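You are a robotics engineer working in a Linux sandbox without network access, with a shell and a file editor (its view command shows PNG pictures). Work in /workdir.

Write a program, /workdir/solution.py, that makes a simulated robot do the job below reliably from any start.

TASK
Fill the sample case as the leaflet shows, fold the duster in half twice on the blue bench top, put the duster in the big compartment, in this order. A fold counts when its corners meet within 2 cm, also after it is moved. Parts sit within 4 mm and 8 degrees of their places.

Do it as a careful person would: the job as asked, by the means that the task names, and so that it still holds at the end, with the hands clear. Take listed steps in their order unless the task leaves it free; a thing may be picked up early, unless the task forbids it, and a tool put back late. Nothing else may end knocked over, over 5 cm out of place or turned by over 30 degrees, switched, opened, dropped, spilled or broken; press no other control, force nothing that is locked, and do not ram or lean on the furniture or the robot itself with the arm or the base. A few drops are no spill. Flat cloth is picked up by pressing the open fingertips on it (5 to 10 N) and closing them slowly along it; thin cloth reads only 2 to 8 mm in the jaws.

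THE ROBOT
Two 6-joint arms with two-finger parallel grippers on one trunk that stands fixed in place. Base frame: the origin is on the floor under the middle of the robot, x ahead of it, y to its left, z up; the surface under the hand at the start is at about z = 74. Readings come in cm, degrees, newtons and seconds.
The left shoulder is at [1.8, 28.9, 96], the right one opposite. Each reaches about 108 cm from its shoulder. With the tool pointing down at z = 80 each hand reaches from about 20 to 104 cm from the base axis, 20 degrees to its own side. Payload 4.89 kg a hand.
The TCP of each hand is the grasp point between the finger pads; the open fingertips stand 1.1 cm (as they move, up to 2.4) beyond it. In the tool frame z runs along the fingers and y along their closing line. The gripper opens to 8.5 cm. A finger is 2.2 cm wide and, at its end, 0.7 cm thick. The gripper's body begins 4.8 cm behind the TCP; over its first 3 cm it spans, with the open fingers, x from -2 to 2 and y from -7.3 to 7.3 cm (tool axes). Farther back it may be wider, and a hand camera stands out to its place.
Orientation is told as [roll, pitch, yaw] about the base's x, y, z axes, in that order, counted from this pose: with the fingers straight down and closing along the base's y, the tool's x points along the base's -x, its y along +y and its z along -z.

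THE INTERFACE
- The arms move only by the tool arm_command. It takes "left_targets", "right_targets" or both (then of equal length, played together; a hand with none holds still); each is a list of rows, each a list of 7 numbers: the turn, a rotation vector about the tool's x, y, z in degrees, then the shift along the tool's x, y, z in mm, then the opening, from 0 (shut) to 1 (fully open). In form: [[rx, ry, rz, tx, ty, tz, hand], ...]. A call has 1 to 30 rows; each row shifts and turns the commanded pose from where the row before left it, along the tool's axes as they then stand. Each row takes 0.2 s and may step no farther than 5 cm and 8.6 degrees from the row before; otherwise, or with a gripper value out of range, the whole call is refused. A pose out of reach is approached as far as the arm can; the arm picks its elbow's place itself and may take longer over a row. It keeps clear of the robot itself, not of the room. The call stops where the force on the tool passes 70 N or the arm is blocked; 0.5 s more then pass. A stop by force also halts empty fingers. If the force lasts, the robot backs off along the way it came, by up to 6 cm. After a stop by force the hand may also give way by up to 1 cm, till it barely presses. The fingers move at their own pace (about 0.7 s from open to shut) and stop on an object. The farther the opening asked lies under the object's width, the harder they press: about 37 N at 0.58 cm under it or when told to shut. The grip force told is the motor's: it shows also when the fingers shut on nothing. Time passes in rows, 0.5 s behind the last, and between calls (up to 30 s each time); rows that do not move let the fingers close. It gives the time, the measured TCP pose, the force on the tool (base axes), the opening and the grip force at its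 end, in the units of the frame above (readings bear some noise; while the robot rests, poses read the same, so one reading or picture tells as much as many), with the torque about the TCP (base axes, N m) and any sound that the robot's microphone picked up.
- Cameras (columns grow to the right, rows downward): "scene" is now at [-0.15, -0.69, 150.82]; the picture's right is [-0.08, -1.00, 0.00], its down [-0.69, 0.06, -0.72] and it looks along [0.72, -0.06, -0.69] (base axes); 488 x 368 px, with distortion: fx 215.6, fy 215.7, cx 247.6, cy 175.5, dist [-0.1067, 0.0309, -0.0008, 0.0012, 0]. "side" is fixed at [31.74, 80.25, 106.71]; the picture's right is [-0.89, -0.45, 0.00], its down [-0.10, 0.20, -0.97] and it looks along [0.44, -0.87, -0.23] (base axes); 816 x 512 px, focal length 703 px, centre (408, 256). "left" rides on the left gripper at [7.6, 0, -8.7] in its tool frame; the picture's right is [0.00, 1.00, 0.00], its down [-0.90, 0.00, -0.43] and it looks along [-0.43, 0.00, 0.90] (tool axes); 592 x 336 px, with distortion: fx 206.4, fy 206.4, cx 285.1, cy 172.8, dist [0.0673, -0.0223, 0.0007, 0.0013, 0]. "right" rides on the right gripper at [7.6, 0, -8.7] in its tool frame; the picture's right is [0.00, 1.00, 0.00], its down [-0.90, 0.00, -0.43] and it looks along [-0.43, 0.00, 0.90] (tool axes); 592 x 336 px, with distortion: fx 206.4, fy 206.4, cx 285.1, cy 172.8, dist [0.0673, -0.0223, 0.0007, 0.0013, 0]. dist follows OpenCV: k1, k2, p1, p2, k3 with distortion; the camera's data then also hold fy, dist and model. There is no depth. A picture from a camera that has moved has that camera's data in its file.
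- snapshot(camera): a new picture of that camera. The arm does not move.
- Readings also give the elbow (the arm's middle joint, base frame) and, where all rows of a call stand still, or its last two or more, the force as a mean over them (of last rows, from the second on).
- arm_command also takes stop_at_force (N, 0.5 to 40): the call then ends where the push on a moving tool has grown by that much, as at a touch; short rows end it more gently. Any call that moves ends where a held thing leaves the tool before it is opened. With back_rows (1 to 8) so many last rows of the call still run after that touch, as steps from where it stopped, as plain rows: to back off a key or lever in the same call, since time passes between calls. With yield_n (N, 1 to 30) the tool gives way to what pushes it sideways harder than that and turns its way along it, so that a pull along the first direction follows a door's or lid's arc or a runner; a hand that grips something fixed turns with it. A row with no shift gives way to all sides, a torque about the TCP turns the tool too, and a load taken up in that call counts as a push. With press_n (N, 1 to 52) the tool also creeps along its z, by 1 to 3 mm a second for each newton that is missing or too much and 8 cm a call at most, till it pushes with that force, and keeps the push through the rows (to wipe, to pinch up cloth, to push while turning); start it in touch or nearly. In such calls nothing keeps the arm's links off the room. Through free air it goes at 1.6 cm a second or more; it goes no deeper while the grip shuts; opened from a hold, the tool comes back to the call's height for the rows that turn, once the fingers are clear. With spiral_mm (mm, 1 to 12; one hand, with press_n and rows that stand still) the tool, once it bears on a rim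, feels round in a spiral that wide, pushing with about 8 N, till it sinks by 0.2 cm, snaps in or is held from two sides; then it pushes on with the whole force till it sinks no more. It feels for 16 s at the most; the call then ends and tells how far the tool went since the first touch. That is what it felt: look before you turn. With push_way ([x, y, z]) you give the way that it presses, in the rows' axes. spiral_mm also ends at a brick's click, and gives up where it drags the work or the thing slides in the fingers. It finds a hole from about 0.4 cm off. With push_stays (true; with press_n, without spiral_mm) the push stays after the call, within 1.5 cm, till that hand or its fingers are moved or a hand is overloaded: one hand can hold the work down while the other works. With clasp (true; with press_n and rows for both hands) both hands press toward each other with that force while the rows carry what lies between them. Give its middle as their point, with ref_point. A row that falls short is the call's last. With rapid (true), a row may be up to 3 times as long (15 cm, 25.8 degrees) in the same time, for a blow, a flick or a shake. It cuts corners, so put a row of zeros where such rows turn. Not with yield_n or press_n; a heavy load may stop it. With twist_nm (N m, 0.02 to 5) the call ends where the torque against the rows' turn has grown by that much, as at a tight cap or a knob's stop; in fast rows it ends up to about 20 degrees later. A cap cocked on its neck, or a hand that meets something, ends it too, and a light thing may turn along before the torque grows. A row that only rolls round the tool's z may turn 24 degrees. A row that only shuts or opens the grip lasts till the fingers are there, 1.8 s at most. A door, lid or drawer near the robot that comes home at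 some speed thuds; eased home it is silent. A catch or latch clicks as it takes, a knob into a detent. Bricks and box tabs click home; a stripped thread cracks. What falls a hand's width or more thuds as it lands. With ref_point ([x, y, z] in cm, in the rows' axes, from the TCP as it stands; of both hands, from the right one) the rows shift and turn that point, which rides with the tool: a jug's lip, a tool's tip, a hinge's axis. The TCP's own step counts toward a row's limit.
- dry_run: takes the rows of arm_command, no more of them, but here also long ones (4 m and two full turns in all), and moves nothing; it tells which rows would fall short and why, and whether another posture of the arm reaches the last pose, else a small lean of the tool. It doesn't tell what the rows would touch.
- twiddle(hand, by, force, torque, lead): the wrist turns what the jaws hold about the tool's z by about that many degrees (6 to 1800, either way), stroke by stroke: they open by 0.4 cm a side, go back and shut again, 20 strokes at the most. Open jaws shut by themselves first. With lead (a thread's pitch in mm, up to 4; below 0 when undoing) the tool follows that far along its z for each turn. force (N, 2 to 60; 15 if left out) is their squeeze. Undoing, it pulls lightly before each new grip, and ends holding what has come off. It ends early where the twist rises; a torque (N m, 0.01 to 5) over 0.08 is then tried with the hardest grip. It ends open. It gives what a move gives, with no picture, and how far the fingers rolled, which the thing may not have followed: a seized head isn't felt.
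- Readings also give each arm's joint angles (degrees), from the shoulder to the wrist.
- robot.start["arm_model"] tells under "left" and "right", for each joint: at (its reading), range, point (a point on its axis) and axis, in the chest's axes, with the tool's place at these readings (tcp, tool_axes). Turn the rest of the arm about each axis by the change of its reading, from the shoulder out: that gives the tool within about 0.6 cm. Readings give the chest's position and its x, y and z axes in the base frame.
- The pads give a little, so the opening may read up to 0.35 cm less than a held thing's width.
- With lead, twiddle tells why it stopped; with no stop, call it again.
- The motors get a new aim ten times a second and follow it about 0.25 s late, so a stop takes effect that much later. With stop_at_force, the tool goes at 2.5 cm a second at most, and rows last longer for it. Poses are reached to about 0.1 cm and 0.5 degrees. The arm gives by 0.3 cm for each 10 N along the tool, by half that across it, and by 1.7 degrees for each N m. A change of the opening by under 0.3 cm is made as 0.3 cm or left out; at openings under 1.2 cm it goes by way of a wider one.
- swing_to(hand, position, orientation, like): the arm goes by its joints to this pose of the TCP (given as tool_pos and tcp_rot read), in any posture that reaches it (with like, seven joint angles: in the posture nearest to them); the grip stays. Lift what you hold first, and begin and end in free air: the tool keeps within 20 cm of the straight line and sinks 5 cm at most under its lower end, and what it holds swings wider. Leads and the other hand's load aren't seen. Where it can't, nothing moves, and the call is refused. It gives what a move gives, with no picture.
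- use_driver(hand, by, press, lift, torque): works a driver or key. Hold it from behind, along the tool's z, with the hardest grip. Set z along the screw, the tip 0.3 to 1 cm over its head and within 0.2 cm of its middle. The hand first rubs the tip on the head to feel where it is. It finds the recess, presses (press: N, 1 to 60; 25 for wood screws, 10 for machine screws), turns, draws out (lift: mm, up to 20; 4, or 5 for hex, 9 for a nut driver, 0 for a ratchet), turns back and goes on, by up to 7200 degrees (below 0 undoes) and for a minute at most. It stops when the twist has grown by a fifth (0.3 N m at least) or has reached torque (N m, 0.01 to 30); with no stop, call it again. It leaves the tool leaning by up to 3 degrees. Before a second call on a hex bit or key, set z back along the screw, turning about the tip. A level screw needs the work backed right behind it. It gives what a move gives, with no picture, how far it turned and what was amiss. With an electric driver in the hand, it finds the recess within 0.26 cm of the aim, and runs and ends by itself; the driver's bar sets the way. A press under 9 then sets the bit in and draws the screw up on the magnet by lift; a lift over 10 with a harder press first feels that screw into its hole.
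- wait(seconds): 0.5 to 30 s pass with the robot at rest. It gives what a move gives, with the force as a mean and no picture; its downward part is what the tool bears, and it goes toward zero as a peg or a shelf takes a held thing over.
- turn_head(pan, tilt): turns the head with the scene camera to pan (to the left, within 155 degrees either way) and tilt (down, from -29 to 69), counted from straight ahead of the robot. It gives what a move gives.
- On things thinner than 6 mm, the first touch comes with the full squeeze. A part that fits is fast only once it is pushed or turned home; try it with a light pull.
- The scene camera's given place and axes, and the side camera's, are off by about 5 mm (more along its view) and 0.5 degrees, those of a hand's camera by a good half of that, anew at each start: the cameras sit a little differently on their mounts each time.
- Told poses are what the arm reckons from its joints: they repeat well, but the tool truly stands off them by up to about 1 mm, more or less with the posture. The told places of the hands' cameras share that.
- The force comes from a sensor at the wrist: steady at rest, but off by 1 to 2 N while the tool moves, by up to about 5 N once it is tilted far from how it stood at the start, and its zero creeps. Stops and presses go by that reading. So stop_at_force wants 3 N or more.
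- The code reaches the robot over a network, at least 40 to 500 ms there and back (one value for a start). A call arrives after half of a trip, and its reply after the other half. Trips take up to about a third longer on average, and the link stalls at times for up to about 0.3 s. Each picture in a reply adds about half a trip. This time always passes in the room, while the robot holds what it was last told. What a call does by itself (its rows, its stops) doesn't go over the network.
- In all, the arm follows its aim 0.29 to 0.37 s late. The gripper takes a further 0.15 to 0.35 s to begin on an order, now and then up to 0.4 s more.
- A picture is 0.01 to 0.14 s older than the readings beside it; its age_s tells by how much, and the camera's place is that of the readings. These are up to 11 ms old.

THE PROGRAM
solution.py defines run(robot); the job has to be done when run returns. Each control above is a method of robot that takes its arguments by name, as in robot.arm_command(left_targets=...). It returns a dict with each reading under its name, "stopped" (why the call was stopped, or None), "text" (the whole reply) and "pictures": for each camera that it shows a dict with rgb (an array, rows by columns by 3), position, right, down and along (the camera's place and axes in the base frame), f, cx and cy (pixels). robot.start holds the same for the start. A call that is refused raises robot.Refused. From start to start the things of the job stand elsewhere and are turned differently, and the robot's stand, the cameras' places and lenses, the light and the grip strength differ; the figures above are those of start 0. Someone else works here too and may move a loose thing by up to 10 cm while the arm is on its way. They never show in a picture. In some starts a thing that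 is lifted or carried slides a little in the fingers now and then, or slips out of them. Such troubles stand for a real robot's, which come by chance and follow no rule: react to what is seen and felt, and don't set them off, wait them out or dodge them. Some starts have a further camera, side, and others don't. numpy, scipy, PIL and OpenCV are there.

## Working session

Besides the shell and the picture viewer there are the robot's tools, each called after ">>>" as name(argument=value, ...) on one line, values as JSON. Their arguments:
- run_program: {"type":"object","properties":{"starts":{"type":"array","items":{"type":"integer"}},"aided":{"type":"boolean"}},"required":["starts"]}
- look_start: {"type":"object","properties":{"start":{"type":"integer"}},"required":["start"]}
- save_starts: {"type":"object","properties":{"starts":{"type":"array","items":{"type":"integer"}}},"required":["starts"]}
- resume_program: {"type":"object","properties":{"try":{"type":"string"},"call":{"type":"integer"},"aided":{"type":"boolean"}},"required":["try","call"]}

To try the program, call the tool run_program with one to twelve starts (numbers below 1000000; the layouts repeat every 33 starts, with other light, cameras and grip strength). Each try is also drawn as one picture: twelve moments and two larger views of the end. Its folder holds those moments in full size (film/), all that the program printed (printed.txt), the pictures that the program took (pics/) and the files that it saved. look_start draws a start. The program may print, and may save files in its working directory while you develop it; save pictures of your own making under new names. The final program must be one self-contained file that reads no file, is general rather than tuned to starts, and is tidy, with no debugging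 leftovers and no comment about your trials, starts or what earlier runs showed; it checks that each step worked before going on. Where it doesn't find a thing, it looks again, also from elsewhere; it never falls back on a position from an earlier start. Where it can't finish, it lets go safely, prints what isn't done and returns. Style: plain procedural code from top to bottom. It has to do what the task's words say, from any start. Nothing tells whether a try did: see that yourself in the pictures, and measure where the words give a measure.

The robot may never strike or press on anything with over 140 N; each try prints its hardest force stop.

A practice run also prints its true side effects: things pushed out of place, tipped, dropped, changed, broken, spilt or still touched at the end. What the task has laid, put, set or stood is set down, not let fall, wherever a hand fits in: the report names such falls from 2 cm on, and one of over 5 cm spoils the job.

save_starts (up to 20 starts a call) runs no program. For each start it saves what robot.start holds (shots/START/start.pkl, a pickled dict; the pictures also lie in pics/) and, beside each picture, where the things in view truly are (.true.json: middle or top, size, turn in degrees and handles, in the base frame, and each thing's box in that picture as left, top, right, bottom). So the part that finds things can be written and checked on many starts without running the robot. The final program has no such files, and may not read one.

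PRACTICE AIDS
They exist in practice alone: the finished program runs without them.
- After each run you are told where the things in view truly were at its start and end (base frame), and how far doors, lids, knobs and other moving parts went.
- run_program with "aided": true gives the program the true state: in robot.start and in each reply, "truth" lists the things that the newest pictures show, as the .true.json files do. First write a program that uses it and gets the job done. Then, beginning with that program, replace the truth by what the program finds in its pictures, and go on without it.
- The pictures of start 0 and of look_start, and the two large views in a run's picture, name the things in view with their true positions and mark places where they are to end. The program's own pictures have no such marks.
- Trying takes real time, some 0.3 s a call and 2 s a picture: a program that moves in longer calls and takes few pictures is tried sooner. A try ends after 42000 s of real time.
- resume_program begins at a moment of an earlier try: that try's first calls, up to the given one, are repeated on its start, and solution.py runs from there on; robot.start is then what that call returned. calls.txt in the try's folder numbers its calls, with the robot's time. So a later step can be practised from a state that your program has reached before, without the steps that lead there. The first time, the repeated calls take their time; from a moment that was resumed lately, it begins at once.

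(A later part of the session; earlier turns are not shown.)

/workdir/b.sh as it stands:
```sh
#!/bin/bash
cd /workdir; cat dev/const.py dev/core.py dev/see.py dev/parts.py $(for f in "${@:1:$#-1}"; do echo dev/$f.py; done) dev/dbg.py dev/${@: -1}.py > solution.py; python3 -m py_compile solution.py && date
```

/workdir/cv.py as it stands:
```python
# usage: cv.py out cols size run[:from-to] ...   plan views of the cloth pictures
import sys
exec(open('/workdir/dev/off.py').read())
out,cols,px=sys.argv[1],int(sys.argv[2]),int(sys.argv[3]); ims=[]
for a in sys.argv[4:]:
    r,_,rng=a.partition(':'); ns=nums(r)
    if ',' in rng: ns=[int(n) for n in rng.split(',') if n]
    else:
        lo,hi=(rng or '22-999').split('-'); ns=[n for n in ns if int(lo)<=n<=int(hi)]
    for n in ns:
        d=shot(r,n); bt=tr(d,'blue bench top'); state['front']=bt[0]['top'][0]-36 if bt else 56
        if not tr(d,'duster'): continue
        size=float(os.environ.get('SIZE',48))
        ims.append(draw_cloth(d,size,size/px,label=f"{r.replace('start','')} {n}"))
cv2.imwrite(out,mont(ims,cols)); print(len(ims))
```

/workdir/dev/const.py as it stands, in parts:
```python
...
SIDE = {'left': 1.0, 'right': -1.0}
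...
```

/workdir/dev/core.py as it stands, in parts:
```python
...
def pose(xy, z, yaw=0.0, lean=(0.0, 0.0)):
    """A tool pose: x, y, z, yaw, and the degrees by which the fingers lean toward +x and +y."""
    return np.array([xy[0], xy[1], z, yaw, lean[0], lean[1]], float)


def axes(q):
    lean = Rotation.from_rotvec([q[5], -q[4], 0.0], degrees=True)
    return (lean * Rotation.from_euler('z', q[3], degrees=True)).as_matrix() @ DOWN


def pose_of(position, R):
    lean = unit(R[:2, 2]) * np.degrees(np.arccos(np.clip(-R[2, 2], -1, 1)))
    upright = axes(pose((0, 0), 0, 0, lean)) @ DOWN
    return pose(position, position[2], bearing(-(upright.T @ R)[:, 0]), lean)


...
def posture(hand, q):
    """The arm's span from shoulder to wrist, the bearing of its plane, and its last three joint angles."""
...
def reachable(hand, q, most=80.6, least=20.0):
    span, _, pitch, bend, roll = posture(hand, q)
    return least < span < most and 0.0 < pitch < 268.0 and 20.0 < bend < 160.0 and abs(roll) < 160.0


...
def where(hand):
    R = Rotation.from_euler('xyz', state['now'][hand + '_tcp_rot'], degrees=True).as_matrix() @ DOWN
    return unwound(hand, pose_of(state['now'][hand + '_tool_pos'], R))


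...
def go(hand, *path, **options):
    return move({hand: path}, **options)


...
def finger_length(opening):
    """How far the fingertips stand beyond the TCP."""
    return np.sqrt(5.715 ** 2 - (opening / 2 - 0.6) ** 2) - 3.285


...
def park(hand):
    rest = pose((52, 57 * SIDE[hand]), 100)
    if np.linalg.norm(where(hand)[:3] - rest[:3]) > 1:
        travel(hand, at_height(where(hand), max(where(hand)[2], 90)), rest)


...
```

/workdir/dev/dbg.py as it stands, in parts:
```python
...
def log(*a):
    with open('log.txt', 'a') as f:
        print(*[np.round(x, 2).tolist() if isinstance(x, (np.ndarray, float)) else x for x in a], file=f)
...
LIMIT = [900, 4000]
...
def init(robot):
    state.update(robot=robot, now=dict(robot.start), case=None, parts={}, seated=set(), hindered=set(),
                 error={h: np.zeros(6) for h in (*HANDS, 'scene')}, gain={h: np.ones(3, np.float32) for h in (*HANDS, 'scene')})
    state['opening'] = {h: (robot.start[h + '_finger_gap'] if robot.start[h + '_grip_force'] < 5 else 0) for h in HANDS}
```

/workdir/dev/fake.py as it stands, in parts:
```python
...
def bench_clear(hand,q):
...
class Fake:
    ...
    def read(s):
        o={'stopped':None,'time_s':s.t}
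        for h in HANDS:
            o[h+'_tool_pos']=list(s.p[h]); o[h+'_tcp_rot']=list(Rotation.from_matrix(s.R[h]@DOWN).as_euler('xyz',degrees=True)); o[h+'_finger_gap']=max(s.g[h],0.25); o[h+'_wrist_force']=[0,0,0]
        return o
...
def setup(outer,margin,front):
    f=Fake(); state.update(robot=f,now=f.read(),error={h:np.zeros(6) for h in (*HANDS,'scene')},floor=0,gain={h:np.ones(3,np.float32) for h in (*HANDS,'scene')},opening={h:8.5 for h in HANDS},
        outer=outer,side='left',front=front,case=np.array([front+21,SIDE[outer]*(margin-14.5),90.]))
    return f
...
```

```bash
cd /workdir; python3 tl.py 014_start9; cut -c1-300 runs/014_start9/log.txt | head -70
```

```text
014_start9 [left 15.34 front 58.0 {}] L3 
  A0/0 box[29.04,28.73]0.93 L5 edge[56.25,34.59,1.22]28.24 t#8(0.17,0.29) below R18 fold 0 True L24 
  A1/1 box[30.45,14.63]0.92 L26 edge[62.19,48.55,-86.36]14.75 slid L31 edge[61.57,34.15,-0.75]15.37 slid L36 edge[55.2,28.2,2.47]15.02 t#39(0.0,0.0) fold 1 False L45 
  A2/1 box[30.03,15.01]0.95 L47 edge[57.81,29.02,-2.49]15.18 slid L52 edge[55.24,28.2,0.0]14.88 t#55(0.0,0.19) fold 1 False R61 L64 
  A3/1 p#67(0.0) side R70 spread False L73 
  A4/0 box[20.19,15.61]0.87 p#76(0.41) side e6.0 e2.0 e2.2 e1.5 e0.3 d2.8 t#92(0.29) e-14.6 e-5.2 spread False R104 L108 
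  A5/0 box[29.48,12.6]0.74 p#111(0.19) side e6.9 e1.8 e1.3 e1.4
zone left 15.34 58.0 [[94.0, 5.0, 74.0]] {}
look #3 t 159.4 real 1172 l [72.1, 31.4, 106.6, -0.0, -0.1, 0.1] F [-0.1, -0.4, -0.5] gap 8.52  ([[85.2, 47.6, 74.1], [56.0, 48.9, 73.1], [55.9, 20.0, 71.5], [83.4, 18.8, 74.1]], 0.94, 74.8)
== attempt 0 0
== box 0 [69.92, 33.97, 87.27] [29.04, 28.73] 0.93
look #5 t 161.9 real 1178 l [63.9, 34.3, 102.7, 0.0, 0.3, 0.2] F [0.3, -0.2, -0.3] gap 8.52  ([[85.2, 47.6, 74.1], [56.0, 48.9, 73.1], [55.9, 20.0, 71.5], [83.4, 18.8, 74.1]], 0.94, 74.8)
   edge [56.25, 34.59, 1.22] 28.24
   overhangs [2.04, 1.48]
scooped #7 t 169.3 real 1203 l [59.2, 46.9, 77.4, -96.5, 34.3, -21.4] F [1.0, -0.8, 0.2] gap 6.53 r [57.6, 22.1, 77.9, 101.8, 57.0, 24.1] F [0.6, 1.2, -0.9] gap 6.55  ([[85.4, 47.6, 74.1], [57.7, 49.6, 74.5], [56.0, 21.3, 75.1], [83.3, 18.8, 74.1]], 0.95, 76.7)
taken #8 t 172.7 real 1228 l [56.1, 47.2, 76.1, -96.6, 34.6, -21.5] F [-0.1, -0.5, 2.0] gap 0.17 r [55.5, 21.9, 75.5, 101.7, 57.4, 24.4] F [0.6, 0.4, 3.3] gap 0.29  ([[85.5, 47.5, 74.1], [56.8, 49.5, 74.9], [56.2, 21.4, 75.0], [82.8, 18.4, 74.1]], 0.96, 75.6)
   grips 2.26 [0.0, 11.8, 20.0, 1.0] [0.0, -11.8, 20.0, 1.0]
brought #10 t 176.7 real 1271 l [52.0, 46.8, 106.0, -90.1, 0.1, -19.7] F [1.0, -0.3, -0.1] gap 0.17 r [52.0, 21.8, 106.0, 90.1, -0.1, 20.0] F [0.2, 0.1, -1.8] gap 0.24  ([[53.9, 47.1, 74.9], [52.3, 49.2, 104.5], [52.0, 21.2, 105.1], [56.6, 18.5, 78.5]], 0.14, 106.1)
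brought #11 t 178.3 real 1290 l [50.9, 47.0, 93.2, -89.7, 0.1, -19.9] F [0.9, -0.4, 0.3] gap 0.17 r [51.0, 21.8, 93.3, 90.1, -0.1, 20.0] F [0.5, 0.5, -1.2] gap 0.24  ([[50.9, 46.8, 62.0], [51.2, 49.3, 91.7], [50.9, 21.2, 92.4], [52.5, 18.3, 65.5]], 0.11, 93.5)
brought #12 t 181.7 real 1327 l [77.0, 46.9, 88.4, -90.3, -0.4, -20.0] F [0.5, 0.0, 0.4] gap 0.17 r [76.9, 21.6, 88.6, 90.2, 3.0, 19.9] F [0.2, 1.0, -1.3] gap 0.24  ([[55.4, 46.6, 71.7], [77.3, 49.2, 86.9], [76.9, 21.1, 87.7], [57.3, 17.8, 74.1]], 0.73, 88.7)
brought #13 t 184.4 real 1351 l [68.3, 46.9, 87.0, -92.9, 17.3, -20.5] F [1.4, -0.3, 0.7] gap 0.17 r [68.3, 21.7, 86.8, 93.2, 17.5, 20.1] F [0.0, 0.5, -1.4] gap 0.24  ([[55.6, 46.6, 71.3], [68.9, 49.3, 85.6], [68.5, 21.2, 85.9], [57.4, 17.8, 74.1]], 0.56, 87.0)
below #15 t 184.4 real 1360  ([[55.6, 46.6, 71.3], [68.9, 49.3, 85.6], [68.5, 21.2, 86.0], [57.4, 17.8, 74.1]], 0.56, 87.0)
   below ([57.7, 47.0], 98, 1.0) ([57.3, 17.7], 87, 1.0)
brought #16 t 188.8 real 1406 l [58.3, 45.0, 76.5, -99.5, 45.7, -22.7] F [1.6, 0.1, 0.7] gap 0.17 r [57.9, 19.7, 76.6, 98.3, 45.9, 22.3] F [0.3, 0.3, -1.1] gap 0.24  ([[55.0, 46.6, 71.9], [59.3, 47.4, 75.5], [58.6, 19.2, 75.9], [57.0, 17.7, 74.0]], 0.48, 76.8)
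opened #17 t 191.8 real 1439 l [59.1, 45.1, 77.4, -99.6, 45.7, -22.7] F [1.8, 0.0, 0.3] gap 2.45 r [58.8, 19.7, 77.4, 98.3, 46.0, 22.3] F [0.0, 0.2, -1.3] gap 2.45  ([[55.1, 46.5, 71.6], [59.4, 47.5, 75.6], [58.8, 19.2, 76.3], [56.9, 17.7, 73.9]], 0.49, 77.4)
released #18 t 194.0 real 1453 l [54.9, 47.2, 81.2, -99.7, 45.8, -22.7] F [1.8, -0.5, 0.3] gap 2.45 r [54.5, 17.7, 81.2, 98.2, 46.0, 22.4] F [0.2, 0.7, -1.5] gap 2.45  ([[55.2, 46.5, 71.5], [57.6, 47.6, 74.5], [57.4, 18.6, 74.4], [56.9, 17.7, 73.9]], 0.49, 76.0)
== fold 0 True
look #24 t 208.1 real 1488 l [72.3, 31.4, 106.6, 0.1, 0.1, -0.2] F [-0.1, -0.1, -0.5] gap 8.52  ([[55.2, 46.5, 71.5], [57.6, 47.6, 74.5], [57.4, 18.6, 74.4], [56.9, 17.7, 73.9]], 0.49, 76.0)
== attempt 1 1
== box 1 [63.36, 33.29, 93.21] [30.45, 14.63] 0.92
look #26 t 209.9 real 1492 l [63.8, 28.4, 102.8, 0.1, 0.2, 0.3] F [0.5, -0.2, -0.3] gap 8.52  ([[55.2, 46.5, 71.5], [57.6, 47.6, 74.5], [57.4, 18.6, 74.4], [56.9, 17.7, 73.9]], 0.49, 76.0)
   edge [62.19, 48.55, -86.36] 14.75
   overhangs [-3.53, 0.48]
slid #28 t 219.7 real 1549 l [76.1, 34.4, 75.5, -0.0, 0.1, -0.2] F [-1.6, -0.4, 4.0] gap 8.09  ([[62.1, 26.5, 74.2], [61.4, 30.1, 74.4], [90.2, 27.2, 74.6], [91.0, 26.6, 74.1]], 0.51, 75.9)
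look #31 t 222.8 real 1563 l [63.8, 28.4, 102.7, 0.1, 0.3, -0.2] F [0.0, -0.4, -0.4] gap 8.52  ([[62.1, 26.5, 74.2], [61.4, 30.1, 74.4], [90.2, 27.2, 74.6], [91.0, 26.6, 74.1]], 0.51, 75.7)
   edge [61.57, 34.15, -0.75] 15.37
   overhangs [-3.72, -3.6]
slid #33 t 229.4 real 1603 l [60.3, 28.4, 75.5, 0.1, 0.5, 0.0] F [1.2, 0.6, 4.1] gap 8.11  ([[56.0, 20.8, 73.9], [55.2, 24.4, 74.3], [84.6, 22.7, 74.6], [85.5, 22.3, 74.1]], 0.51, 75.7)
look #36 t 232.3 real 1617 l [63.9, 28.4, 102.6, 0.0, 0.0, 0.0] F [-0.1, -0.8, -0.8] gap 8.52  ([[56.0, 20.7, 73.7], [55.2, 24.2, 73.8], [84.6, 22.7, 74.6], [85.4, 22.3, 74.1]], 0.51, 75.6)
   edge [55.2, 28.2, 2.47] 15.02
   overhangs [2.76, 2.55]
scooped #38 t 240.1 real 1651 l [59.1, 34.2, 77.3, -101.7, 31.3, -37.0] F [1.8, -0.3, 0.6] gap 6.53 r [57.5, 22.9, 77.9, 101.8, 57.2, 24.3] F [-0.3, 0.1, -1.1] gap 6.53  ([[58.1, 21.4, 74.2], [57.5, 24.8, 74.4], [86.6, 21.2, 74.6], [87.4, 20.7, 74.1]], 0.51, 76.0)
taken #39 t 243.5 real 1672 l [56.2, 34.6, 75.9, -101.7, 31.4, -36.9] F [2.3, -0.8, 4.0] gap 0.0 r [55.3, 22.6, 75.3, 101.8, 57.2, 24.3] F [-0.1, 0.7, -0.9] gap 0.0  ([[58.1, 21.4, 74.2], [57.5, 24.8, 74.4], [86.6, 21.2, 74.6], [87.4, 20.7, 74.1]], 0.51, 76.0)
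== fold 1 False
look #45 t 259.1 real 1713 l [72.2, 31.5, 106.7, -0.2, -0.1, -0.3] F [-0.1, -0.4, -0.4] gap 8.47  ([[58.1, 21.4, 74.2], [57.5, 24.8, 74.4], [86.6, 21.2, 74.6], [87.4, 20.7, 74.1]], 0.51, 76.0)
== attempt 2 1
== box 1 [72.74, 28.5, 178.63] [30.03, 15.01] 0.95
look #47 t 261.8 real 1720 l [64.0, 28.2, 102.7, 0.3, -0.2, 0.2] F [0.0, -0.2, -0.1] gap 8.47  ([[58.1, 21.4, 74.2], [57.5, 24.8, 74.4], [86.6, 21.2, 74.6], [87.4, 20.7, 74.1]], 0.51, 76.0)
   edge [57.81, 29.02, -2.49] 15.18
   overhangs [-0.72, 0.32]
slid #49 t 268.2 real 1759 l [60.1, 28.3, 75.6, -0.3, 0.2, -0.2] F [-0.6, -0.8, 5.0] gap 7.92  ([[55.8, 20.8, 74.0], [55.1, 24.1, 74.3], [84.3, 21.1, 74.6], [85.2, 20.7, 74.1]], 0.52, 75.6)
look #52 t 271.8 real 1775 l [63.8, 28.4, 102.8, 0.2, 0.2, 0.3] F [-0.2, -0.4, -0.5] gap 8.52  ([[55.9, 20.7, 73.6], [55.1, 24.1, 73.7], [84.3, 21.1, 74.6], [85.2, 20.7, 74.1]], 0.52, 75.6)
   edge [55.24, 28.2, 0.0] 14.88
   overhangs [2.16, 2.72]
scooped #54 t 279.3 real 1807 l [59.2, 34.1, 77.3, -101.4, 31.1, -37.3] F [2.0, -0.7, 0.7] gap 6.53 r [57.6, 22.8, 77.8, 101.3, 57.2, 23.7] F [-0.5, 0.6, -1.1] gap 6.53  ([[57.4, 22.4, 74.3], [57.3, 26.6, 74.5], [85.7, 19.7, 74.6], [86.5, 19.2, 74.1]], 0.5, 78.8)
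taken #55 t 282.6 real 1832 l [56.2, 34.5, 75.9, -101.6, 31.2, -37.2] F [2.4, -0.5, 5.1] gap 0.0 r [55.4, 22.6, 75.6, 101.2, 57.8, 23.8] F [1.3, 0.4, 6.3] gap 0.19  ([[57.2, 22.3, 74.6], [56.9, 26.2, 74.4], [85.7, 19.7, 74.6], [86.5, 19.2, 74.1]], 0.51, 76.9)
== fold 1 False
brought #58 t 293.8 real 1931 r [74.8, 28.7, 81.7, 91.9, 8.0, 19.6] F [-0.7, 0.6, -1.1] gap 0.17  ([[75.0, 28.4, 79.8], [69.2, 25.9, 74.4], [69.8, 30.2, 74.4], [72.5, 22.7, 74.1]], 0.31, 79.8)
released #61 t 297.5 real 1967 r [73.6, 25.9, 87.1, 91.8, 8.1, 19.7] F [0.0, 0.9, -1.1] gap 4.44  ([[77.9, 29.0, 74.8], [69.0, 25.7, 74.5], [69.7, 30.2, 74.4], [72.6, 22.6, 74.1]], 0.32, 77.8)
look #64 t 304.4 real 1984 l [72.2, 31.3, 106.5, -0.2, 0.0, 0.3] F [-0.1, -0.1, -0.2] gap 8.47  ([[77.9, 29.0, 74.8], [69.0, 25.7, 74.5], [69.7, 30.2, 74.4], [72.6, 22.6, 74.1]], 0.32, 77.8)
== attempt 3 1
pinched #67 t 311.8 real 2042 l [74.1, 28.5, 81.4, 45.5, 0.1, -0.2] F [-0.3, -0.8, -0.2] gap 0.0  ([[78.0, 29.3, 74.4], [68.7, 25.6, 74.9], [69.5, 30.1, 74.2], [73.7, 22.6, 74.1]], 0.32, 77.6)
   side True
released #70 t 315.6 real 2051 l [74.1, 28.6, 87.9, 45.5, 0.1, -0.2] F [0.0, -0.7, -0.2] gap 4.49  ([[78.0, 29.3, 74.4], [68.7, 25.6, 74.9], [69.5, 30.1, 74.2], [73.7, 22.6, 74.1]], 0.32, 77.6)
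== spread False
look #73 t 320.6 real 2064 l [72.2, 31.2, 106.5, -0.2, -0.1, 0.1] F [-0.5, -0.3, -0.6] gap 8.47  ([[78.0, 29.3, 74.4], [68.7, 25.6, 74.9], [69.5, 30.1, 74.2], [73.7, 22.6, 74.1]], 0.32, 77.6)
== attempt 4 0
== box 0 [70.82, 34.16, 139.02] [20.19, 15.61] 0.87
pinched #76 t 328.1 real 2129 l [77.1, 31.8, 81.2, 50.0, -0.1, -0.1] F [-0.5, -0.6, -0.6] gap 0.41  ([[76.6, 31.3, 81.0], [69.6, 25.2, 74.6], [69.3, 30.1, 74.2], [77.1, 25.8, 74.4]], 0.28, 81.3)
   side True
brought #78 t 331.9 real 2167 l [52.0, 29.4, 116.5, 90.0, 0.4, -0.0] F [0.2, -0.9, -0.4] gap 0.41  ([[51.9, 28.6, 116.3], [47.6, 20.6, 90.2], [49.9, 21.8, 87.1], [56.7, 27.7, 110.2]], 0.11, 116.5)
brought #79 t 336.3 real 2207 l [69.7, 29.3, 82.3, 90.0, -0.4, 0.0] F [-0.3, -0.4, 0.0] gap 0.41  ([[69.6, 28.5, 82.2], [56.4, 20.3, 63.0], [58.1, 21.6, 60.4], [71.9, 25.8, 74.7]], 0.24, 82.4)
head #80 t 336.3 real 2210  ([[69.6, 28.5, 82.1], [57.4, 20.3, 63.0], [59.0, 21.6, 60.5], [71.9, 25.7, 74.8]], 0.23, 82.4)
   excess 12 5.96
brought #81 t 337.9 real 2224 l [75.9, 29.3, 82.3, 89.9, -0.2, 0.0] F [-0.6, -0.3, -0.6] gap 0.41  ([[75.8, 28.5, 82.2], [56.1, 20.3, 69.9], [57.6, 21.5, 66.9], [78.4, 25.5, 74.9]], 0.34, 82.4)
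head #82 t 337.9 real 2227  ([[75.8, 28.5, 82.2], [56.0, 20.3, 69.9], [58.0, 21.6, 66.9], [78.3, 25.7, 74.9]], 0.34, 82.4)
   excess 17.85 2.0
```

```bash
cd /workdir; python3 cv.py tmp/a.png 5 300 014_start9:0-999
```

```text
26
```

View /workdir/tmp/a.png

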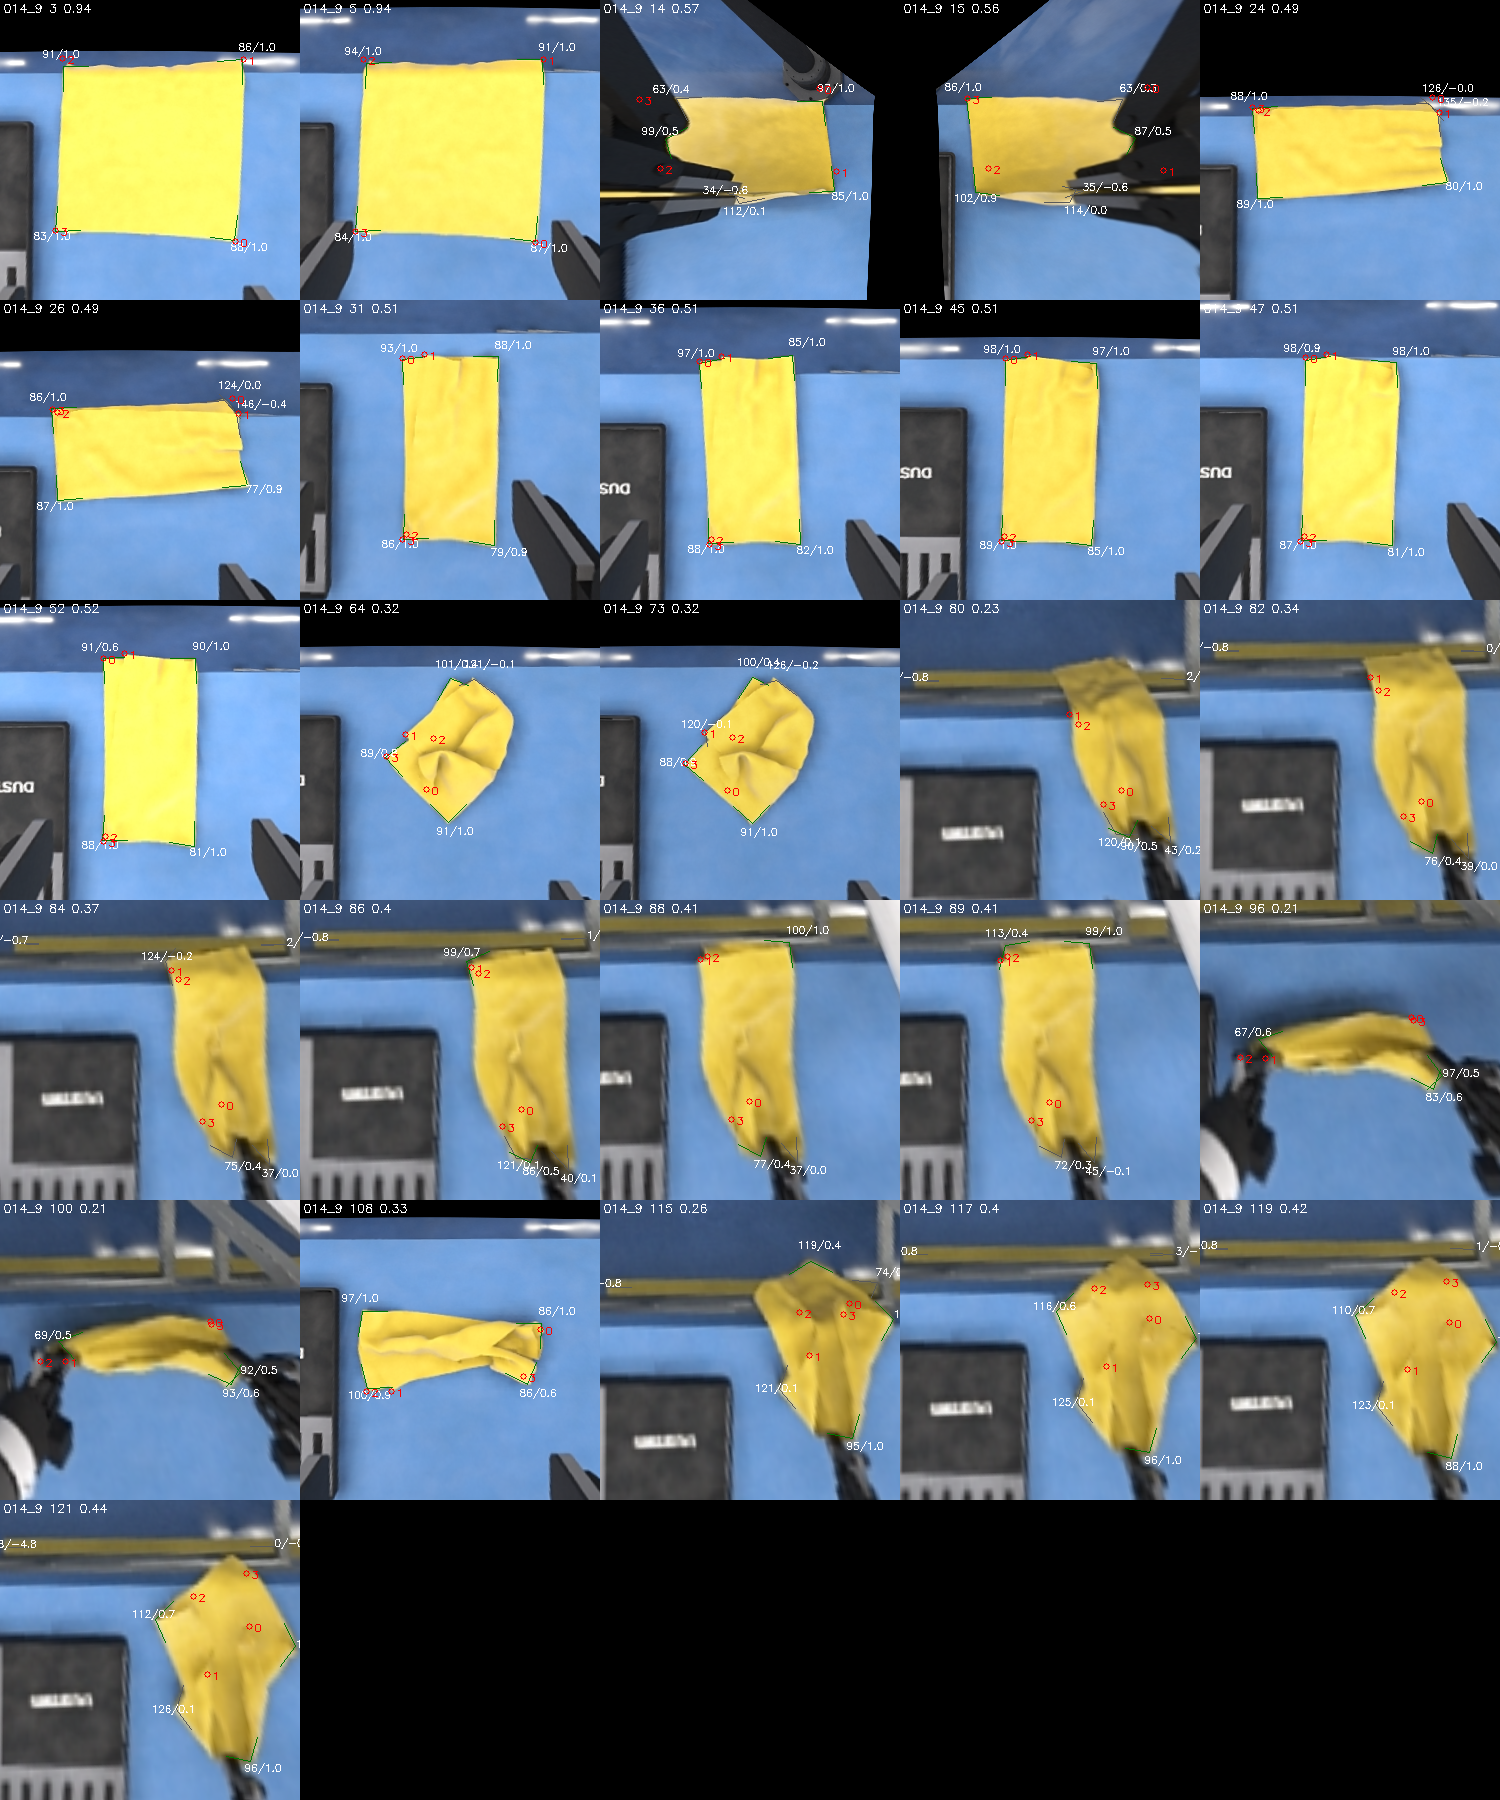

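```bash
cd /workdir; cat > dev/t20.py <<'E'
exec(open('/workdir/dev/fake.py').read())
f=setup('left',21,58)
def P(hand,tip,swing,slant,opening=6.5):
    level = axes(pose((0, 0), 0, -90 * SIDE[hand], (90, 0)))
    swung = Rotation.from_euler('zyz', [-SIDE[hand] * slant, swing, 0], degrees=True).as_matrix()
    return pose_of(tip + swung @ (-finger_length(opening), 0, opening / 2), swung @ level)
for x in (-5.2,-7.5):
  for swing in (24,30,36):
    print('x',x,'swing',swing)
    for slant in (-20,0,10,20,30,40,50):
        row=[]
        for y in (20,25,30,35,40,45,50,55):
            qs=[P('left',np.array([58+a,y,74.+b]),swing,slant) for a,b in ((x,6),(x,-3),(-.55,-4),(-.25,.2))]
            ps=np.array([posture('left',q) for q in qs]); ok=all(reachable('left',q,80,0) for q in qs)
            row.append('%5.1f%s(%3d)'%(ps[:,0].min(),' ' if ok else '!',ps[:,3].max()))
        print('  ',slant,*row,bench_clear('left',qs[2]))
E
python3 dev/t20.py; grep -n "scooped #172\|taken #172\|scooped #171" runs/013_start4/log.txt | cut -c1-200; grep -n "scooped #60" runs/013_start8/log.txt | cut -c1-200
```

```text
x -5.2 swing 24
   -20  34.3 ( 45)  31.2 ( 51)  28.4 ( 58)  26.0!( 65)  24.0!( 75)  22.7!( 86)  22.0!( 96)  22.2!(106) (np.float64(6.0), 'w3')
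   0  28.2 ( 75)  25.3!( 83)  22.8!( 93)  20.8!(104)  19.6!(115)  19.1!(126)  19.4!(134)  20.5 (140) (np.float64(6.7), 'w3')
   10  26.0!( 93)  23.3!(101)  21.2!(113)  19.7!(124)  18.9!(134)  18.7!(141)  19.3 (147)  20.7 (150) (np.float64(5.7), 'cam')
   20  24.8!(110)  22.5!(121)  20.8!(131)  19.5!(140)  18.8 (148)  18.7 (152)  19.7 (155)  21.9 (157) (np.float64(3.9), 'cam')
   30  24.8!(128)  22.8!(138)  21.1 (146)  19.7 (153)  18.9 (157)  19.7 (159)  22.2!(159)  25.9!(159) (np.float64(2.0), 'cam')
   40  25.7 (144)  23.6 (152)  21.5 (158)  20.0!(161)  20.9!(161)  24.0!(161)  28.0!(160)  32.3!(159) (np.float64(-0.2), 'cam')
   50  27.0 (157)  24.0!(162)  22.1!(164)  23.5!(164)  27.0!(163)  31.0!(161)  35.0 (158)  39.1 (155) (np.float64(-2.2), 'cam')
x -5.2 swing 30
   -20  33.5 ( 48)  30.4 ( 53)  27.7 ( 59)  25.3 ( 66)  23.4!( 74)  22.1!( 84)  21.4!( 94)  21.6!(103) (np.float64(5.6), 'w3')
   0  27.5 ( 77)  24.6 ( 84)  22.1!( 92)  20.2!(102)  18.9!(112)  18.5!(121)  18.9 (129)  20.1 (134) (np.float64(6.3), 'w3')
   10  25.3 ( 93)  22.7 (101)  20.5!(111)  19.0!(121)  18.2 (129)  18.2 (136)  19.0 (141)  20.7 (145) (np.float64(5.3), 'cam')
   20  24.1 (110)  21.8 (119)  20.0 (129)  18.8 (137)  18.3 (143)  18.7 (147)  20.2 (150)  22.7 (151) (np.float64(3.5), 'cam')
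   30  24.0 (127)  22.0 (136)  20.4 (143)  19.3 (149)  19.2 (152)  20.6 (154)  23.2!(154)  26.7!(154) (np.float64(1.6), 'cam')
   40  24.9 (142)  22.8 (149)  21.1 (154)  20.6 (157)  21.9!(157)  24.9!(157)  28.6!(156)  32.7!(155) (np.float64(-0.6), 'cam')
   50  26.1 (155)  23.7 (159)  22.7!(161)  24.3!(161)  27.5!(160)  31.2!(157)  35.1!(155)  39.1 (153) (np.float64(-2.2), 'cam')
x -5.2 swing 36
   -20  33.3 ( 50)  30.2 ( 55)  27.5 ( 60)  25.1 ( 66)  23.3 ( 74)  22.0 ( 82)  21.5 ( 91)  21.7 ( 99) (np.float64(5.2), 'w3')
   0  27.4 ( 78)  24.5 ( 85)  22.0 ( 92)  20.2 (101)  19.0 (109)  18.6 (117)  19.1 (124)  20.5 (129) (np.float64(5.9), 'w3')
   10  25.2 ( 94)  22.6 (101)  20.5 (110)  19.1 (118)  18.4 (125)  18.5 (131)  19.6 (136)  21.5 (139) (np.float64(4.9), 'cam')
   20  24.0 (110)  21.7 (118)  20.0 (126)  19.0 (133)  18.8 (138)  19.5 (142)  21.3 (144)  23.9 (145) (np.float64(3.1), 'cam')
   30  23.8 (126)  21.8 (134)  20.4 (140)  19.8 (145)  20.2 (147)  21.8 (149)  24.5!(149)  27.9!(149) (np.float64(1.2), 'cam')
   40  24.6 (141)  22.7 (146)  21.5 (150)  21.6 (152)  23.2!(153)  26.0!(153)  29.5!(152)  33.4!(151) (np.float64(-1.0), 'cam')
   50  25.8 (153)  24.0 (156)  23.7 (157)  25.4!(157)  28.4!(156)  31.8!(154)  35.6!(152)  39.5!(150) (np.float64(-2.2), 'cam')
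x -7.5 swing 24
   -20  32.7 ( 45)  29.5 ( 51)  26.6 ( 58)  24.1!( 65)  22.0!( 75)  20.5!( 87)  19.8!( 99)  19.9!(110) (np.float64(6.0), 'w3')
   0  26.5!( 75)  23.4!( 83)  20.7!( 93)  18.7!(106)  17.3!(118)  16.6!(129)  16.8!(138)  17.8!(143) (np.float64(6.7), 'w3')
   10  24.2!( 93)  21.3!(102)  19.0!(114)  17.3!(126)  16.2!(137)  15.8!(145)  16.2 (150)  17.8 (153) (np.float64(5.7), 'cam')
   20  22.8!(110)  20.4!(122)  18.4!(133)  16.8!(143)  15.7 (151)  15.4 (155)  16.7 (157)  19.5!(157) (np.float64(3.9), 'cam')
   30  22.6!(129)  20.4!(139)  18.4!(149)  16.5 (155)  15.6 (158)  17.1!(159)  20.4!(158)  24.6!(159) (np.float64(2.0), 'cam')
   40  23.4!(145)  20.9 (153)  18.2 (159)  16.9!(161)  18.9!(161)  22.6!(161)  26.9!(160)  31.3!(159) (np.float64(-0.2), 'cam')
   50  24.4 (158)  20.8!(163)  19.3!(164)  21.8!(164)  25.6!(163)  29.6!(161)  33.6 (158)  37.8 (155) (np.float64(-2.2), 'cam')
x -7.5 swing 30
   -20  31.8 ( 48)  28.6 ( 53)  25.8 ( 59)  23.3 ( 66)  21.2!( 75)  19.8!( 85)  19.1!( 96)  19.2!(106) (np.float64(5.6), 'w3')
   0  25.7 ( 77)  22.6 ( 84)  19.9!( 92)  17.8!(104)  16.4!(115)  15.8!(124)  16.1!(132)  17.4 (137) (np.float64(6.3), 'w3')
   10  23.4 ( 93)  20.5!(101)  18.2!(112)  16.5!(123)  15.4!(132)  15.3 (139)  16.1 (144)  18.1 (147) (np.float64(5.3), 'cam')
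   20  22.0!(110)  19.5!(120)  17.5!(130)  16.0 (139)  15.3 (145)  15.7 (149)  17.5 (151)  20.5!(151) (np.float64(3.5), 'cam')
   30  21.8!(128)  19.5 (137)  17.6 (145)  16.2 (150)  16.3 (153)  18.1!(154)  21.3!(153)  25.2!(154) (np.float64(1.6), 'cam')
   40  22.5 (143)  20.0 (150)  18.1 (155)  17.8 (157)  19.8!(157)  23.2!(157)  27.2!(156)  31.4!(155) (np.float64(-0.6), 'cam')
   50  23.4 (156)  20.7!(160)  20.2!(161)  22.4!(161)  25.9!(160)  29.7!(157)  33.7!(155)  37.8 (153) (np.float64(-2.2), 'cam')
x -7.5 swing 36
   -20  31.5 ( 50)  28.4 ( 55)  25.5 ( 60)  23.0 ( 66)  21.0 ( 74)  19.7!( 83)  19.0!( 93)  19.2!(101) (np.float64(5.2), 'w3')
   0  25.5 ( 78)  22.4 ( 85)  19.8 ( 92)  17.7 (102)  16.4!(111)  15.9 (120)  16.4 (126)  17.8 (131) (np.float64(5.9), 'w3')
   10  23.2 ( 94)  20.4 (101)  18.1 (111)  16.4 (120)  15.6 (128)  15.7 (134)  16.9 (138)  19.0 (140) (np.float64(4.9), 'cam')
   20  21.8 (110)  19.3 (119)  17.4 (127)  16.2 (135)  15.9 (140)  16.8 (143)  18.8 (145)  21.8 (146) (np.float64(3.1), 'cam')
   30  21.5 (127)  19.3 (135)  17.6 (141)  16.9 (146)  17.5 (148)  19.5 (149)  22.6!(149)  26.3!(149) (np.float64(1.2), 'cam')
   40  22.1 (141)  20.0 (147)  18.7 (151)  19.0 (153)  21.1!(153)  24.3!(153)  28.0!(152)  32.1!(151) (np.float64(-1.0), 'cam')
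   50  23.2 (154)  21.2 (157)  21.3 (157)  23.4!(157)  26.7!(156)  30.3!(154)  34.1!(152)  38.1!(150) (np.float64(-2.2), 'cam')
158:scooped #171 t 321.1 real 3148 l [51.5, 37.9, 77.2, -97.9, 48.8, -19.8] F [-0.5, -0.1, -2.9] gap 6.53  ([[55.8, 38.4, 71.4], [73.1, 20.6, 81.1], [64.9, 40.8, 74.8], [74.9, 51.4, 74.1]], 0.4, 81.4)
159:taken #172 t 323.1 real 3169 l [51.5, 37.9, 77.2, -98.0, 49.3, -19.9] F [-0.2, -0.2, -2.9] gap 4.92  ([[55.8, 38.4, 71.4], [73.1, 20.6, 81.1], [64.9, 40.8, 74.8], [74.9, 51.4, 74.1]], 0.4, 81.4)
44:scooped #60 t 113.2 real 1019 l [52.0, 45.4, 77.8, -96.4, 51.8, -14.0] F [-0.1, -0.9, -1.3] gap 6.56  ([[64.7, 27.6, 82.2], [58.3, 31.6, 75.5], [63.2, 32.1, 74.1], [56.8, 47.4, 70.4]], 0.25, 82.2)
```

```bash
cd /workdir; cat > dev/e6.py <<'E'

VARIANT = {}
def P(hand, tip, swing, slant, camera, opening=6.5):
    level = axes(pose((0, 0), 0, -90 * SIDE[hand] * camera, (90, 0)))
    swung = Rotation.from_euler('zyz', [-SIDE[hand] * slant, swing, 0], degrees=True).as_matrix()
    return pose_of(tip + swung @ (-finger_length(opening), 0, opening / 2), swung @ level)
def run(robot):
    init(robot); LIMIT[:] = (5000, 1500)
    log(robot.start['arm_model']['left'])
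    park('right'); hand = 'left'
    for camera in (1, -1):
        go(hand, pose((60, 35), 104))
        go(hand, P(hand, np.array([66., 35, 95]), 40, 15, camera), opening=6.5)
        for swing in (20, 30, 40):
            for slant in (-20, 0, 10, 20, 30, 40):
                for y in (28, 33, 38, 43, 48, 53):
                    qs = [where(hand)] + [P(hand, np.array([58. + a, y, 74. + b]), swing, slant, camera) for a, b in ((8, 8), (-0.5, 0), (-0.5, -4), (-3, -3.5), (-5.2, -3), (-7.5, -3), (-10, -3))]
                    r = robot.dry_run(left_targets=[row(a, b, 6.5) for a, b in zip(qs, qs[1:])])
                    log(camera, swing, slant, y, [np.round(posture(hand, q), 1).tolist() for q in qs[1:]], '|', r['text'].replace('\n', ' ')[:700])
E
./b.sh clsee cloth e6
```

```text
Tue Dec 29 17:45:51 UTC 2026
```

>>> run_program(starts=[9], aided=true)

```text
start 9: the program ran to its end; ended at 46 s after 221 calls; force stops 0; side effects: none; picture: runs/015_start9/film.png
truly, at the start (base frame, cm): sample case middle [82.2, 0.7, 75.1], turned -91.0 degrees; neon sample middle [75.7, -24.8, 74.8], turned 7.0 degrees; neon sample middle [66.3, -45.3, 74.8], turned 176.0 degrees; neon sample middle [75.2, -40.6, 74.8], turned -144.0 degrees; neon sample middle [61.9, -50.4, 74.8], turned 179.0 degrees; neon sample middle [80.1, -49.2, 74.8], turned 79.0 degrees; neon sample middle [65.2, -24.2, 74.8], turned 57.0 degrees; neon sample middle [94.0, -47.8, 74.8], turned 108.0 degrees; neon sample middle [67.5, -32.6, 74.8], turned -106.0 degrees; remote middle [96.4, -31.5, 74.8], turned 67.0 degrees; battery pack middle [88.5, -19.8, 75.1], turned -175.0 degrees; duster middle [82.9, 25.2, 75.7], its own corners [[76.9, 32.6, 76.3], [81.6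, 28.3, 74.1], [95.3, 20.2, 74.1], [80.9, 33.0, 76.2]], 27% lying open; blue bench top top [94.0, 5.0, 74.0], turned -90.0 degrees; big compartment top [76.2, 4.8, 74.5], turned -91.0 degrees
truly, at the end (base frame, cm): sample case middle [82.2, 0.7, 75.1], turned -91.0 degrees; neon sample middle [75.7, -24.8, 74.8], turned 7.0 degrees; neon sample middle [66.3, -45.3, 74.8], turned 176.0 degrees; neon sample middle [75.2, -40.6, 74.8], turned -144.0 degrees; neon sample middle [61.9, -50.4, 74.8], turned 179.0 degrees; neon sample middle [80.1, -49.2, 74.8], turned 79.0 degrees; neon sample middle [65.2, -24.2, 74.8], turned 57.0 degrees; neon sample middle [94.0, -47.8, 74.8], turned 108.0 degrees; neon sample middle [67.5, -32.6, 74.8], turned -106.0 degrees; remote middle [96.4, -31.5, 74.8], turned 67.0 degrees; battery pack middle [88.5, -19.8, 75.1], turned -175.0 degrees; duster middle [82.9, 25.2, 75.7], its own corners [[76.9, 32.6, 76.3], [81.6, 28.3, 74.1], [95.3, 20.2, 74.1], [80.9, 33.0, 76.2]], 27% lying open; blue bench top top [94.0, 5.0, 74.0], turned -90.0 degrees; big compartment top [76.2, 4.8, 74.5], turned -91.0 degrees
```

```bash
cd /workdir; head -1 runs/015_start9/log.txt | cut -c1-1200; sed -n '2p;52p;53p;58p;60p' runs/015_start9/log.txt | cut -d'|' -f2 | cut -c1-700; cut -d'|' -f2 runs/015_start9/log.txt | sed 's/[0-9.-]\+/N/g' | tr ';' '\n' | cut -c1-200| sort | uniq -c | sort -rn | head -12
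```

```text
{'at': [12.0, 3.77, 0.0, 99.91, 103.71, 90.01, 11.98], 'range': [[-170.0, 170.0], [-95.0, 112.0], [0.0, 0.0], [2.0, 164.0], [-66.0, 273.0], [-170.0, 170.0], [-175.0, 175.0]], 'point': [[6.0, 42.0, 0.0], [3.13, 28.5, 0.0], [3.13, 28.5, 0.0], [8.59, 40.73, 42.41], [45.84, 32.81, 33.14], [43.2, 20.39, 33.14], [52.99, 18.31, 23.14]], 'axis': [[0.0, 0.0, -1.0], [0.208, 0.9781, 0.0], [0.0, 0.0, 0.0], [0.208, 0.9781, 0.0], [-0.208, -0.9781, 0.0], [0.9781, -0.208, 0.0005], [-0.0005, -0.0001, 1.0]], 'slides': [False, False, False, False, False, False, False], 'tcp': [53.0, 18.31, 8.94], 'tool_axes': [[-1.0, 0.0004, -0.0005], [0.0004, 1.0, 0.0001], [0.0005, 0.0001, -1.0]]}
 every row is in reach
 left hand would fall short: row 5, 6, 7 (row 5: the arm would meet the robot's body; short by 2.0 cm and 0.0 degrees; another posture of the arm reaches the last pose)
 left hand would fall short: row 4, 5, 6, 7 (row 4: the arm would meet the robot's body; short by 1.1 cm and 0.0 degrees; no clear posture reaches the last pose from here; it does with the tool turned by [8.0, 0.0, 13.0] degrees about the base axes)
 left hand would fall short: row 4, 5, 6, 7 (row 4: the arm would meet the robot's body; short by 0.3 cm and 0.0 degrees; no clear posture reaches the last pose from here; it does with the tool turned by [8.0, 0.0, 13.0] degrees about the base axes)
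 left hand would fall short: row 4, 5, 6, 7 (row 4: the arm would meet the robot's body; short by 1.2 cm and 0.0 degrees; no clear posture reaches the last pose from here; it does with the tool turned by [4.0, 14.0, -3.0] degrees about the base axes)
    175  short by N cm and N degrees
     92  no clear posture reaches the last pose from here
     92  it does with the tool turned by [N, N, N] degrees about the base axes)
     83  another posture of the arm reaches the last pose)
     41  every row is in reach
     38  left hand would fall short: row N, N, N, N (row N: the arm would meet the robot's body
     32  left hand would fall short: row N, N (row N: the arm would meet the robot's body
     31  left hand would fall short: row N, N, N (row N: the arm would meet the robot's body
     15  left hand would fall short: row N, N, N, N, N, N (row N: joint N at its end (N is at the shoulder)
     14  left hand would fall short: row N (row N: the arm would meet the robot's body
     13  left hand would fall short: row N, N (row N: joint N at its end (N is at the shoulder)
      9  left hand would fall short: row N, N, N, N (row N: joint N at its end (N is at the shoulder)
```

```bash
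cd /workdir; python3 - <<'E'
import re,ast
L=open('runs/015_start9/log.txt').read().split('\n')[1:-1]
tab={}
for l in L:
    a,t=l.split('|'); w=a.split(None,4); key=tuple(map(int,w[:4])); P=ast.literal_eval(w[4].strip())
    m=re.search(r'\(row (\d): (.*?); short by ([\d.]+)',t)
    if not m: s='ok      '
    else:
        k=int(m[1]); why='B' if 'body' in m[2] else 'J'+re.search(r'\d',m[2])[0] if 'joint' in m[2] else m[2][:6]
        s='%d%-2s %4.1f'%(k,why,P[k-1][0]+float(m[3])*0.9)
    tab.setdefault(key[:3],[]).append(s)
for k,v in tab.items(): print(k,' | '.join(v))
print(len(L))
E
tail -3 runs/015_start9/printed.txt
```

```text
(1, 20, -20) ok       | 6J4 33.9 | 4J4 34.9 | 3J4 37.0 | 2J4 31.7 | 2J4 31.6
(1, 20, 0) 4J4 34.5 | 2J4 30.6 | 2J4 30.1 | 2J4 29.4 | 3J4 32.4 | 3B  35.0
(1, 20, 10) 3J4 36.0 | 2J4 29.7 | 3J4 34.2 | 4B  30.6 | 2B  29.2 | 4B  31.2
(1, 20, 20) 4J4 33.2 | 4J4 31.3 | 4B  30.3 | 4B  30.8 | 4B  30.4 | 4B  29.4
(1, 20, 30) 5J4 29.9 | 5B  29.6 | 4B  30.2 | 4B  29.4 | 4B  28.2 | 5J6 28.6
(1, 20, 40) 6B  28.9 | 5B  28.3 | 4B  28.2 | 5J6 27.1 | 2J6 32.3 | 2J6 40.9
(1, 30, -20) ok       | ok       | 7J4 26.7 | 6J4 27.0 | 6J4 27.4 | 5B  27.2
(1, 30, 0) 7J4 25.9 | 6J4 25.5 | 5B  25.2 | 5B  25.9 | 4B  27.3 | 4B  28.3
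(1, 30, 10) 6J4 25.4 | 6B  25.2 | 5B  25.7 | 4B  26.8 | 4B  27.6 | 4B  27.9
(1, 30, 20) 6B  25.4 | 5B  25.6 | 4B  26.5 | 4B  27.2 | 4B  27.3 | 5B  25.7
(1, 30, 30) 6B  25.8 | 5B  25.9 | 5B  25.9 | 4B  26.7 | 7J6 21.1 | 6J6 26.3
(1, 30, 40) 6B  25.5 | 5B  25.4 | 5B  24.8 | 6J6 24.9 | 4J6 31.1 | 2J6 37.1
(1, 40, -20) ok       | ok       | ok       | ok       | 7B  23.3 | 6B  24.1
(1, 40, 0) ok       | 7B  21.6 | 6B  21.7 | 6B  22.3 | 5B  23.4 | 5B  24.5
(1, 40, 10) 7B  21.6 | 6B  21.7 | 6B  21.9 | 5B  22.8 | 5B  23.5 | 6B  22.9
(1, 40, 20) 7B  21.9 | 6B  22.1 | 6B  22.0 | 6B  22.2 | ok       | ok      
(1, 40, 30) 7B  22.2 | 6B  22.2 | 6B  21.4 | ok       | ok       | ok      
(1, 40, 40) 7B  22.1 | 7B  20.0 | ok       | ok       | 6J6 28.6 | 5J6 34.7
(-1, 20, -20) ok       | 6J4 33.9 | 4J4 34.9 | 3J4 37.7 | 2J4 31.8 | 2J4 31.7
(-1, 20, 0) 4J4 34.6 | 2J4 30.6 | 2J4 30.4 | 2J4 29.5 | 3J4 33.3 | 2B  29.7
(-1, 20, 10) 3J4 36.0 | 2J4 29.8 | 3J4 34.2 | 4B  30.6 | 2B  29.2 | 4B  31.3
(-1, 20, 20) 4J4 33.3 | 4J4 31.4 | 4B  30.3 | 3B  32.6 | 4B  30.4 | 4B  29.4
(-1, 20, 30) 5J4 30.0 | 5B  29.6 | 4B  30.2 | 4B  29.4 | 4B  28.3 | ok      
(-1, 20, 40) 6B  28.9 | 5B  28.3 | 4B  28.2 | ok       | ok       | ok      
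(-1, 30, -20) ok       | ok       | 7J4 26.7 | 6J4 27.0 | 6J4 27.4 | 5B  27.2
(-1, 30, 0) 7J4 25.9 | 6J4 25.7 | 5B  25.2 | 5B  25.9 | 4B  27.3 | 4B  28.3
(-1, 30, 10) 6J4 25.5 | 6B  25.2 | 5B  25.7 | 4B  26.8 | 4B  27.6 | 4B  28.0
(-1, 30, 20) 6B  25.3 | 5B  25.6 | 4B  26.6 | 4B  27.2 | 4B  27.4 | 5B  26.0
(-1, 30, 30) 6B  25.8 | 5B  25.9 | 4B  26.8 | 4B  26.8 | ok       | ok      
(-1, 30, 40) 6B  25.5 | 5B  25.4 | 5B  24.9 | ok       | ok       | ok      
(-1, 40, -20) ok       | ok       | ok       | ok       | 7B  23.3 | 6B  24.2
(-1, 40, 0) ok       | 7B  21.6 | 6B  21.7 | 6B  22.3 | 5B  23.4 | 5B  24.6
(-1, 40, 10) 7B  21.5 | 6B  21.7 | 6B  21.9 | 5B  22.8 | 5B  23.7 | 6B  23.0
(-1, 40, 20) 7B  21.9 | 6B  22.1 | 6B  22.2 | 6B  22.3 | ok       | ok      
(-1, 40, 30) 7B  22.2 | 6B  22.4 | 6B  21.6 | ok       | ok       | ok      
(-1, 40, 40) 7B  22.2 | 7B  20.5 | ok       | ok       | ok       | ok      
216
```

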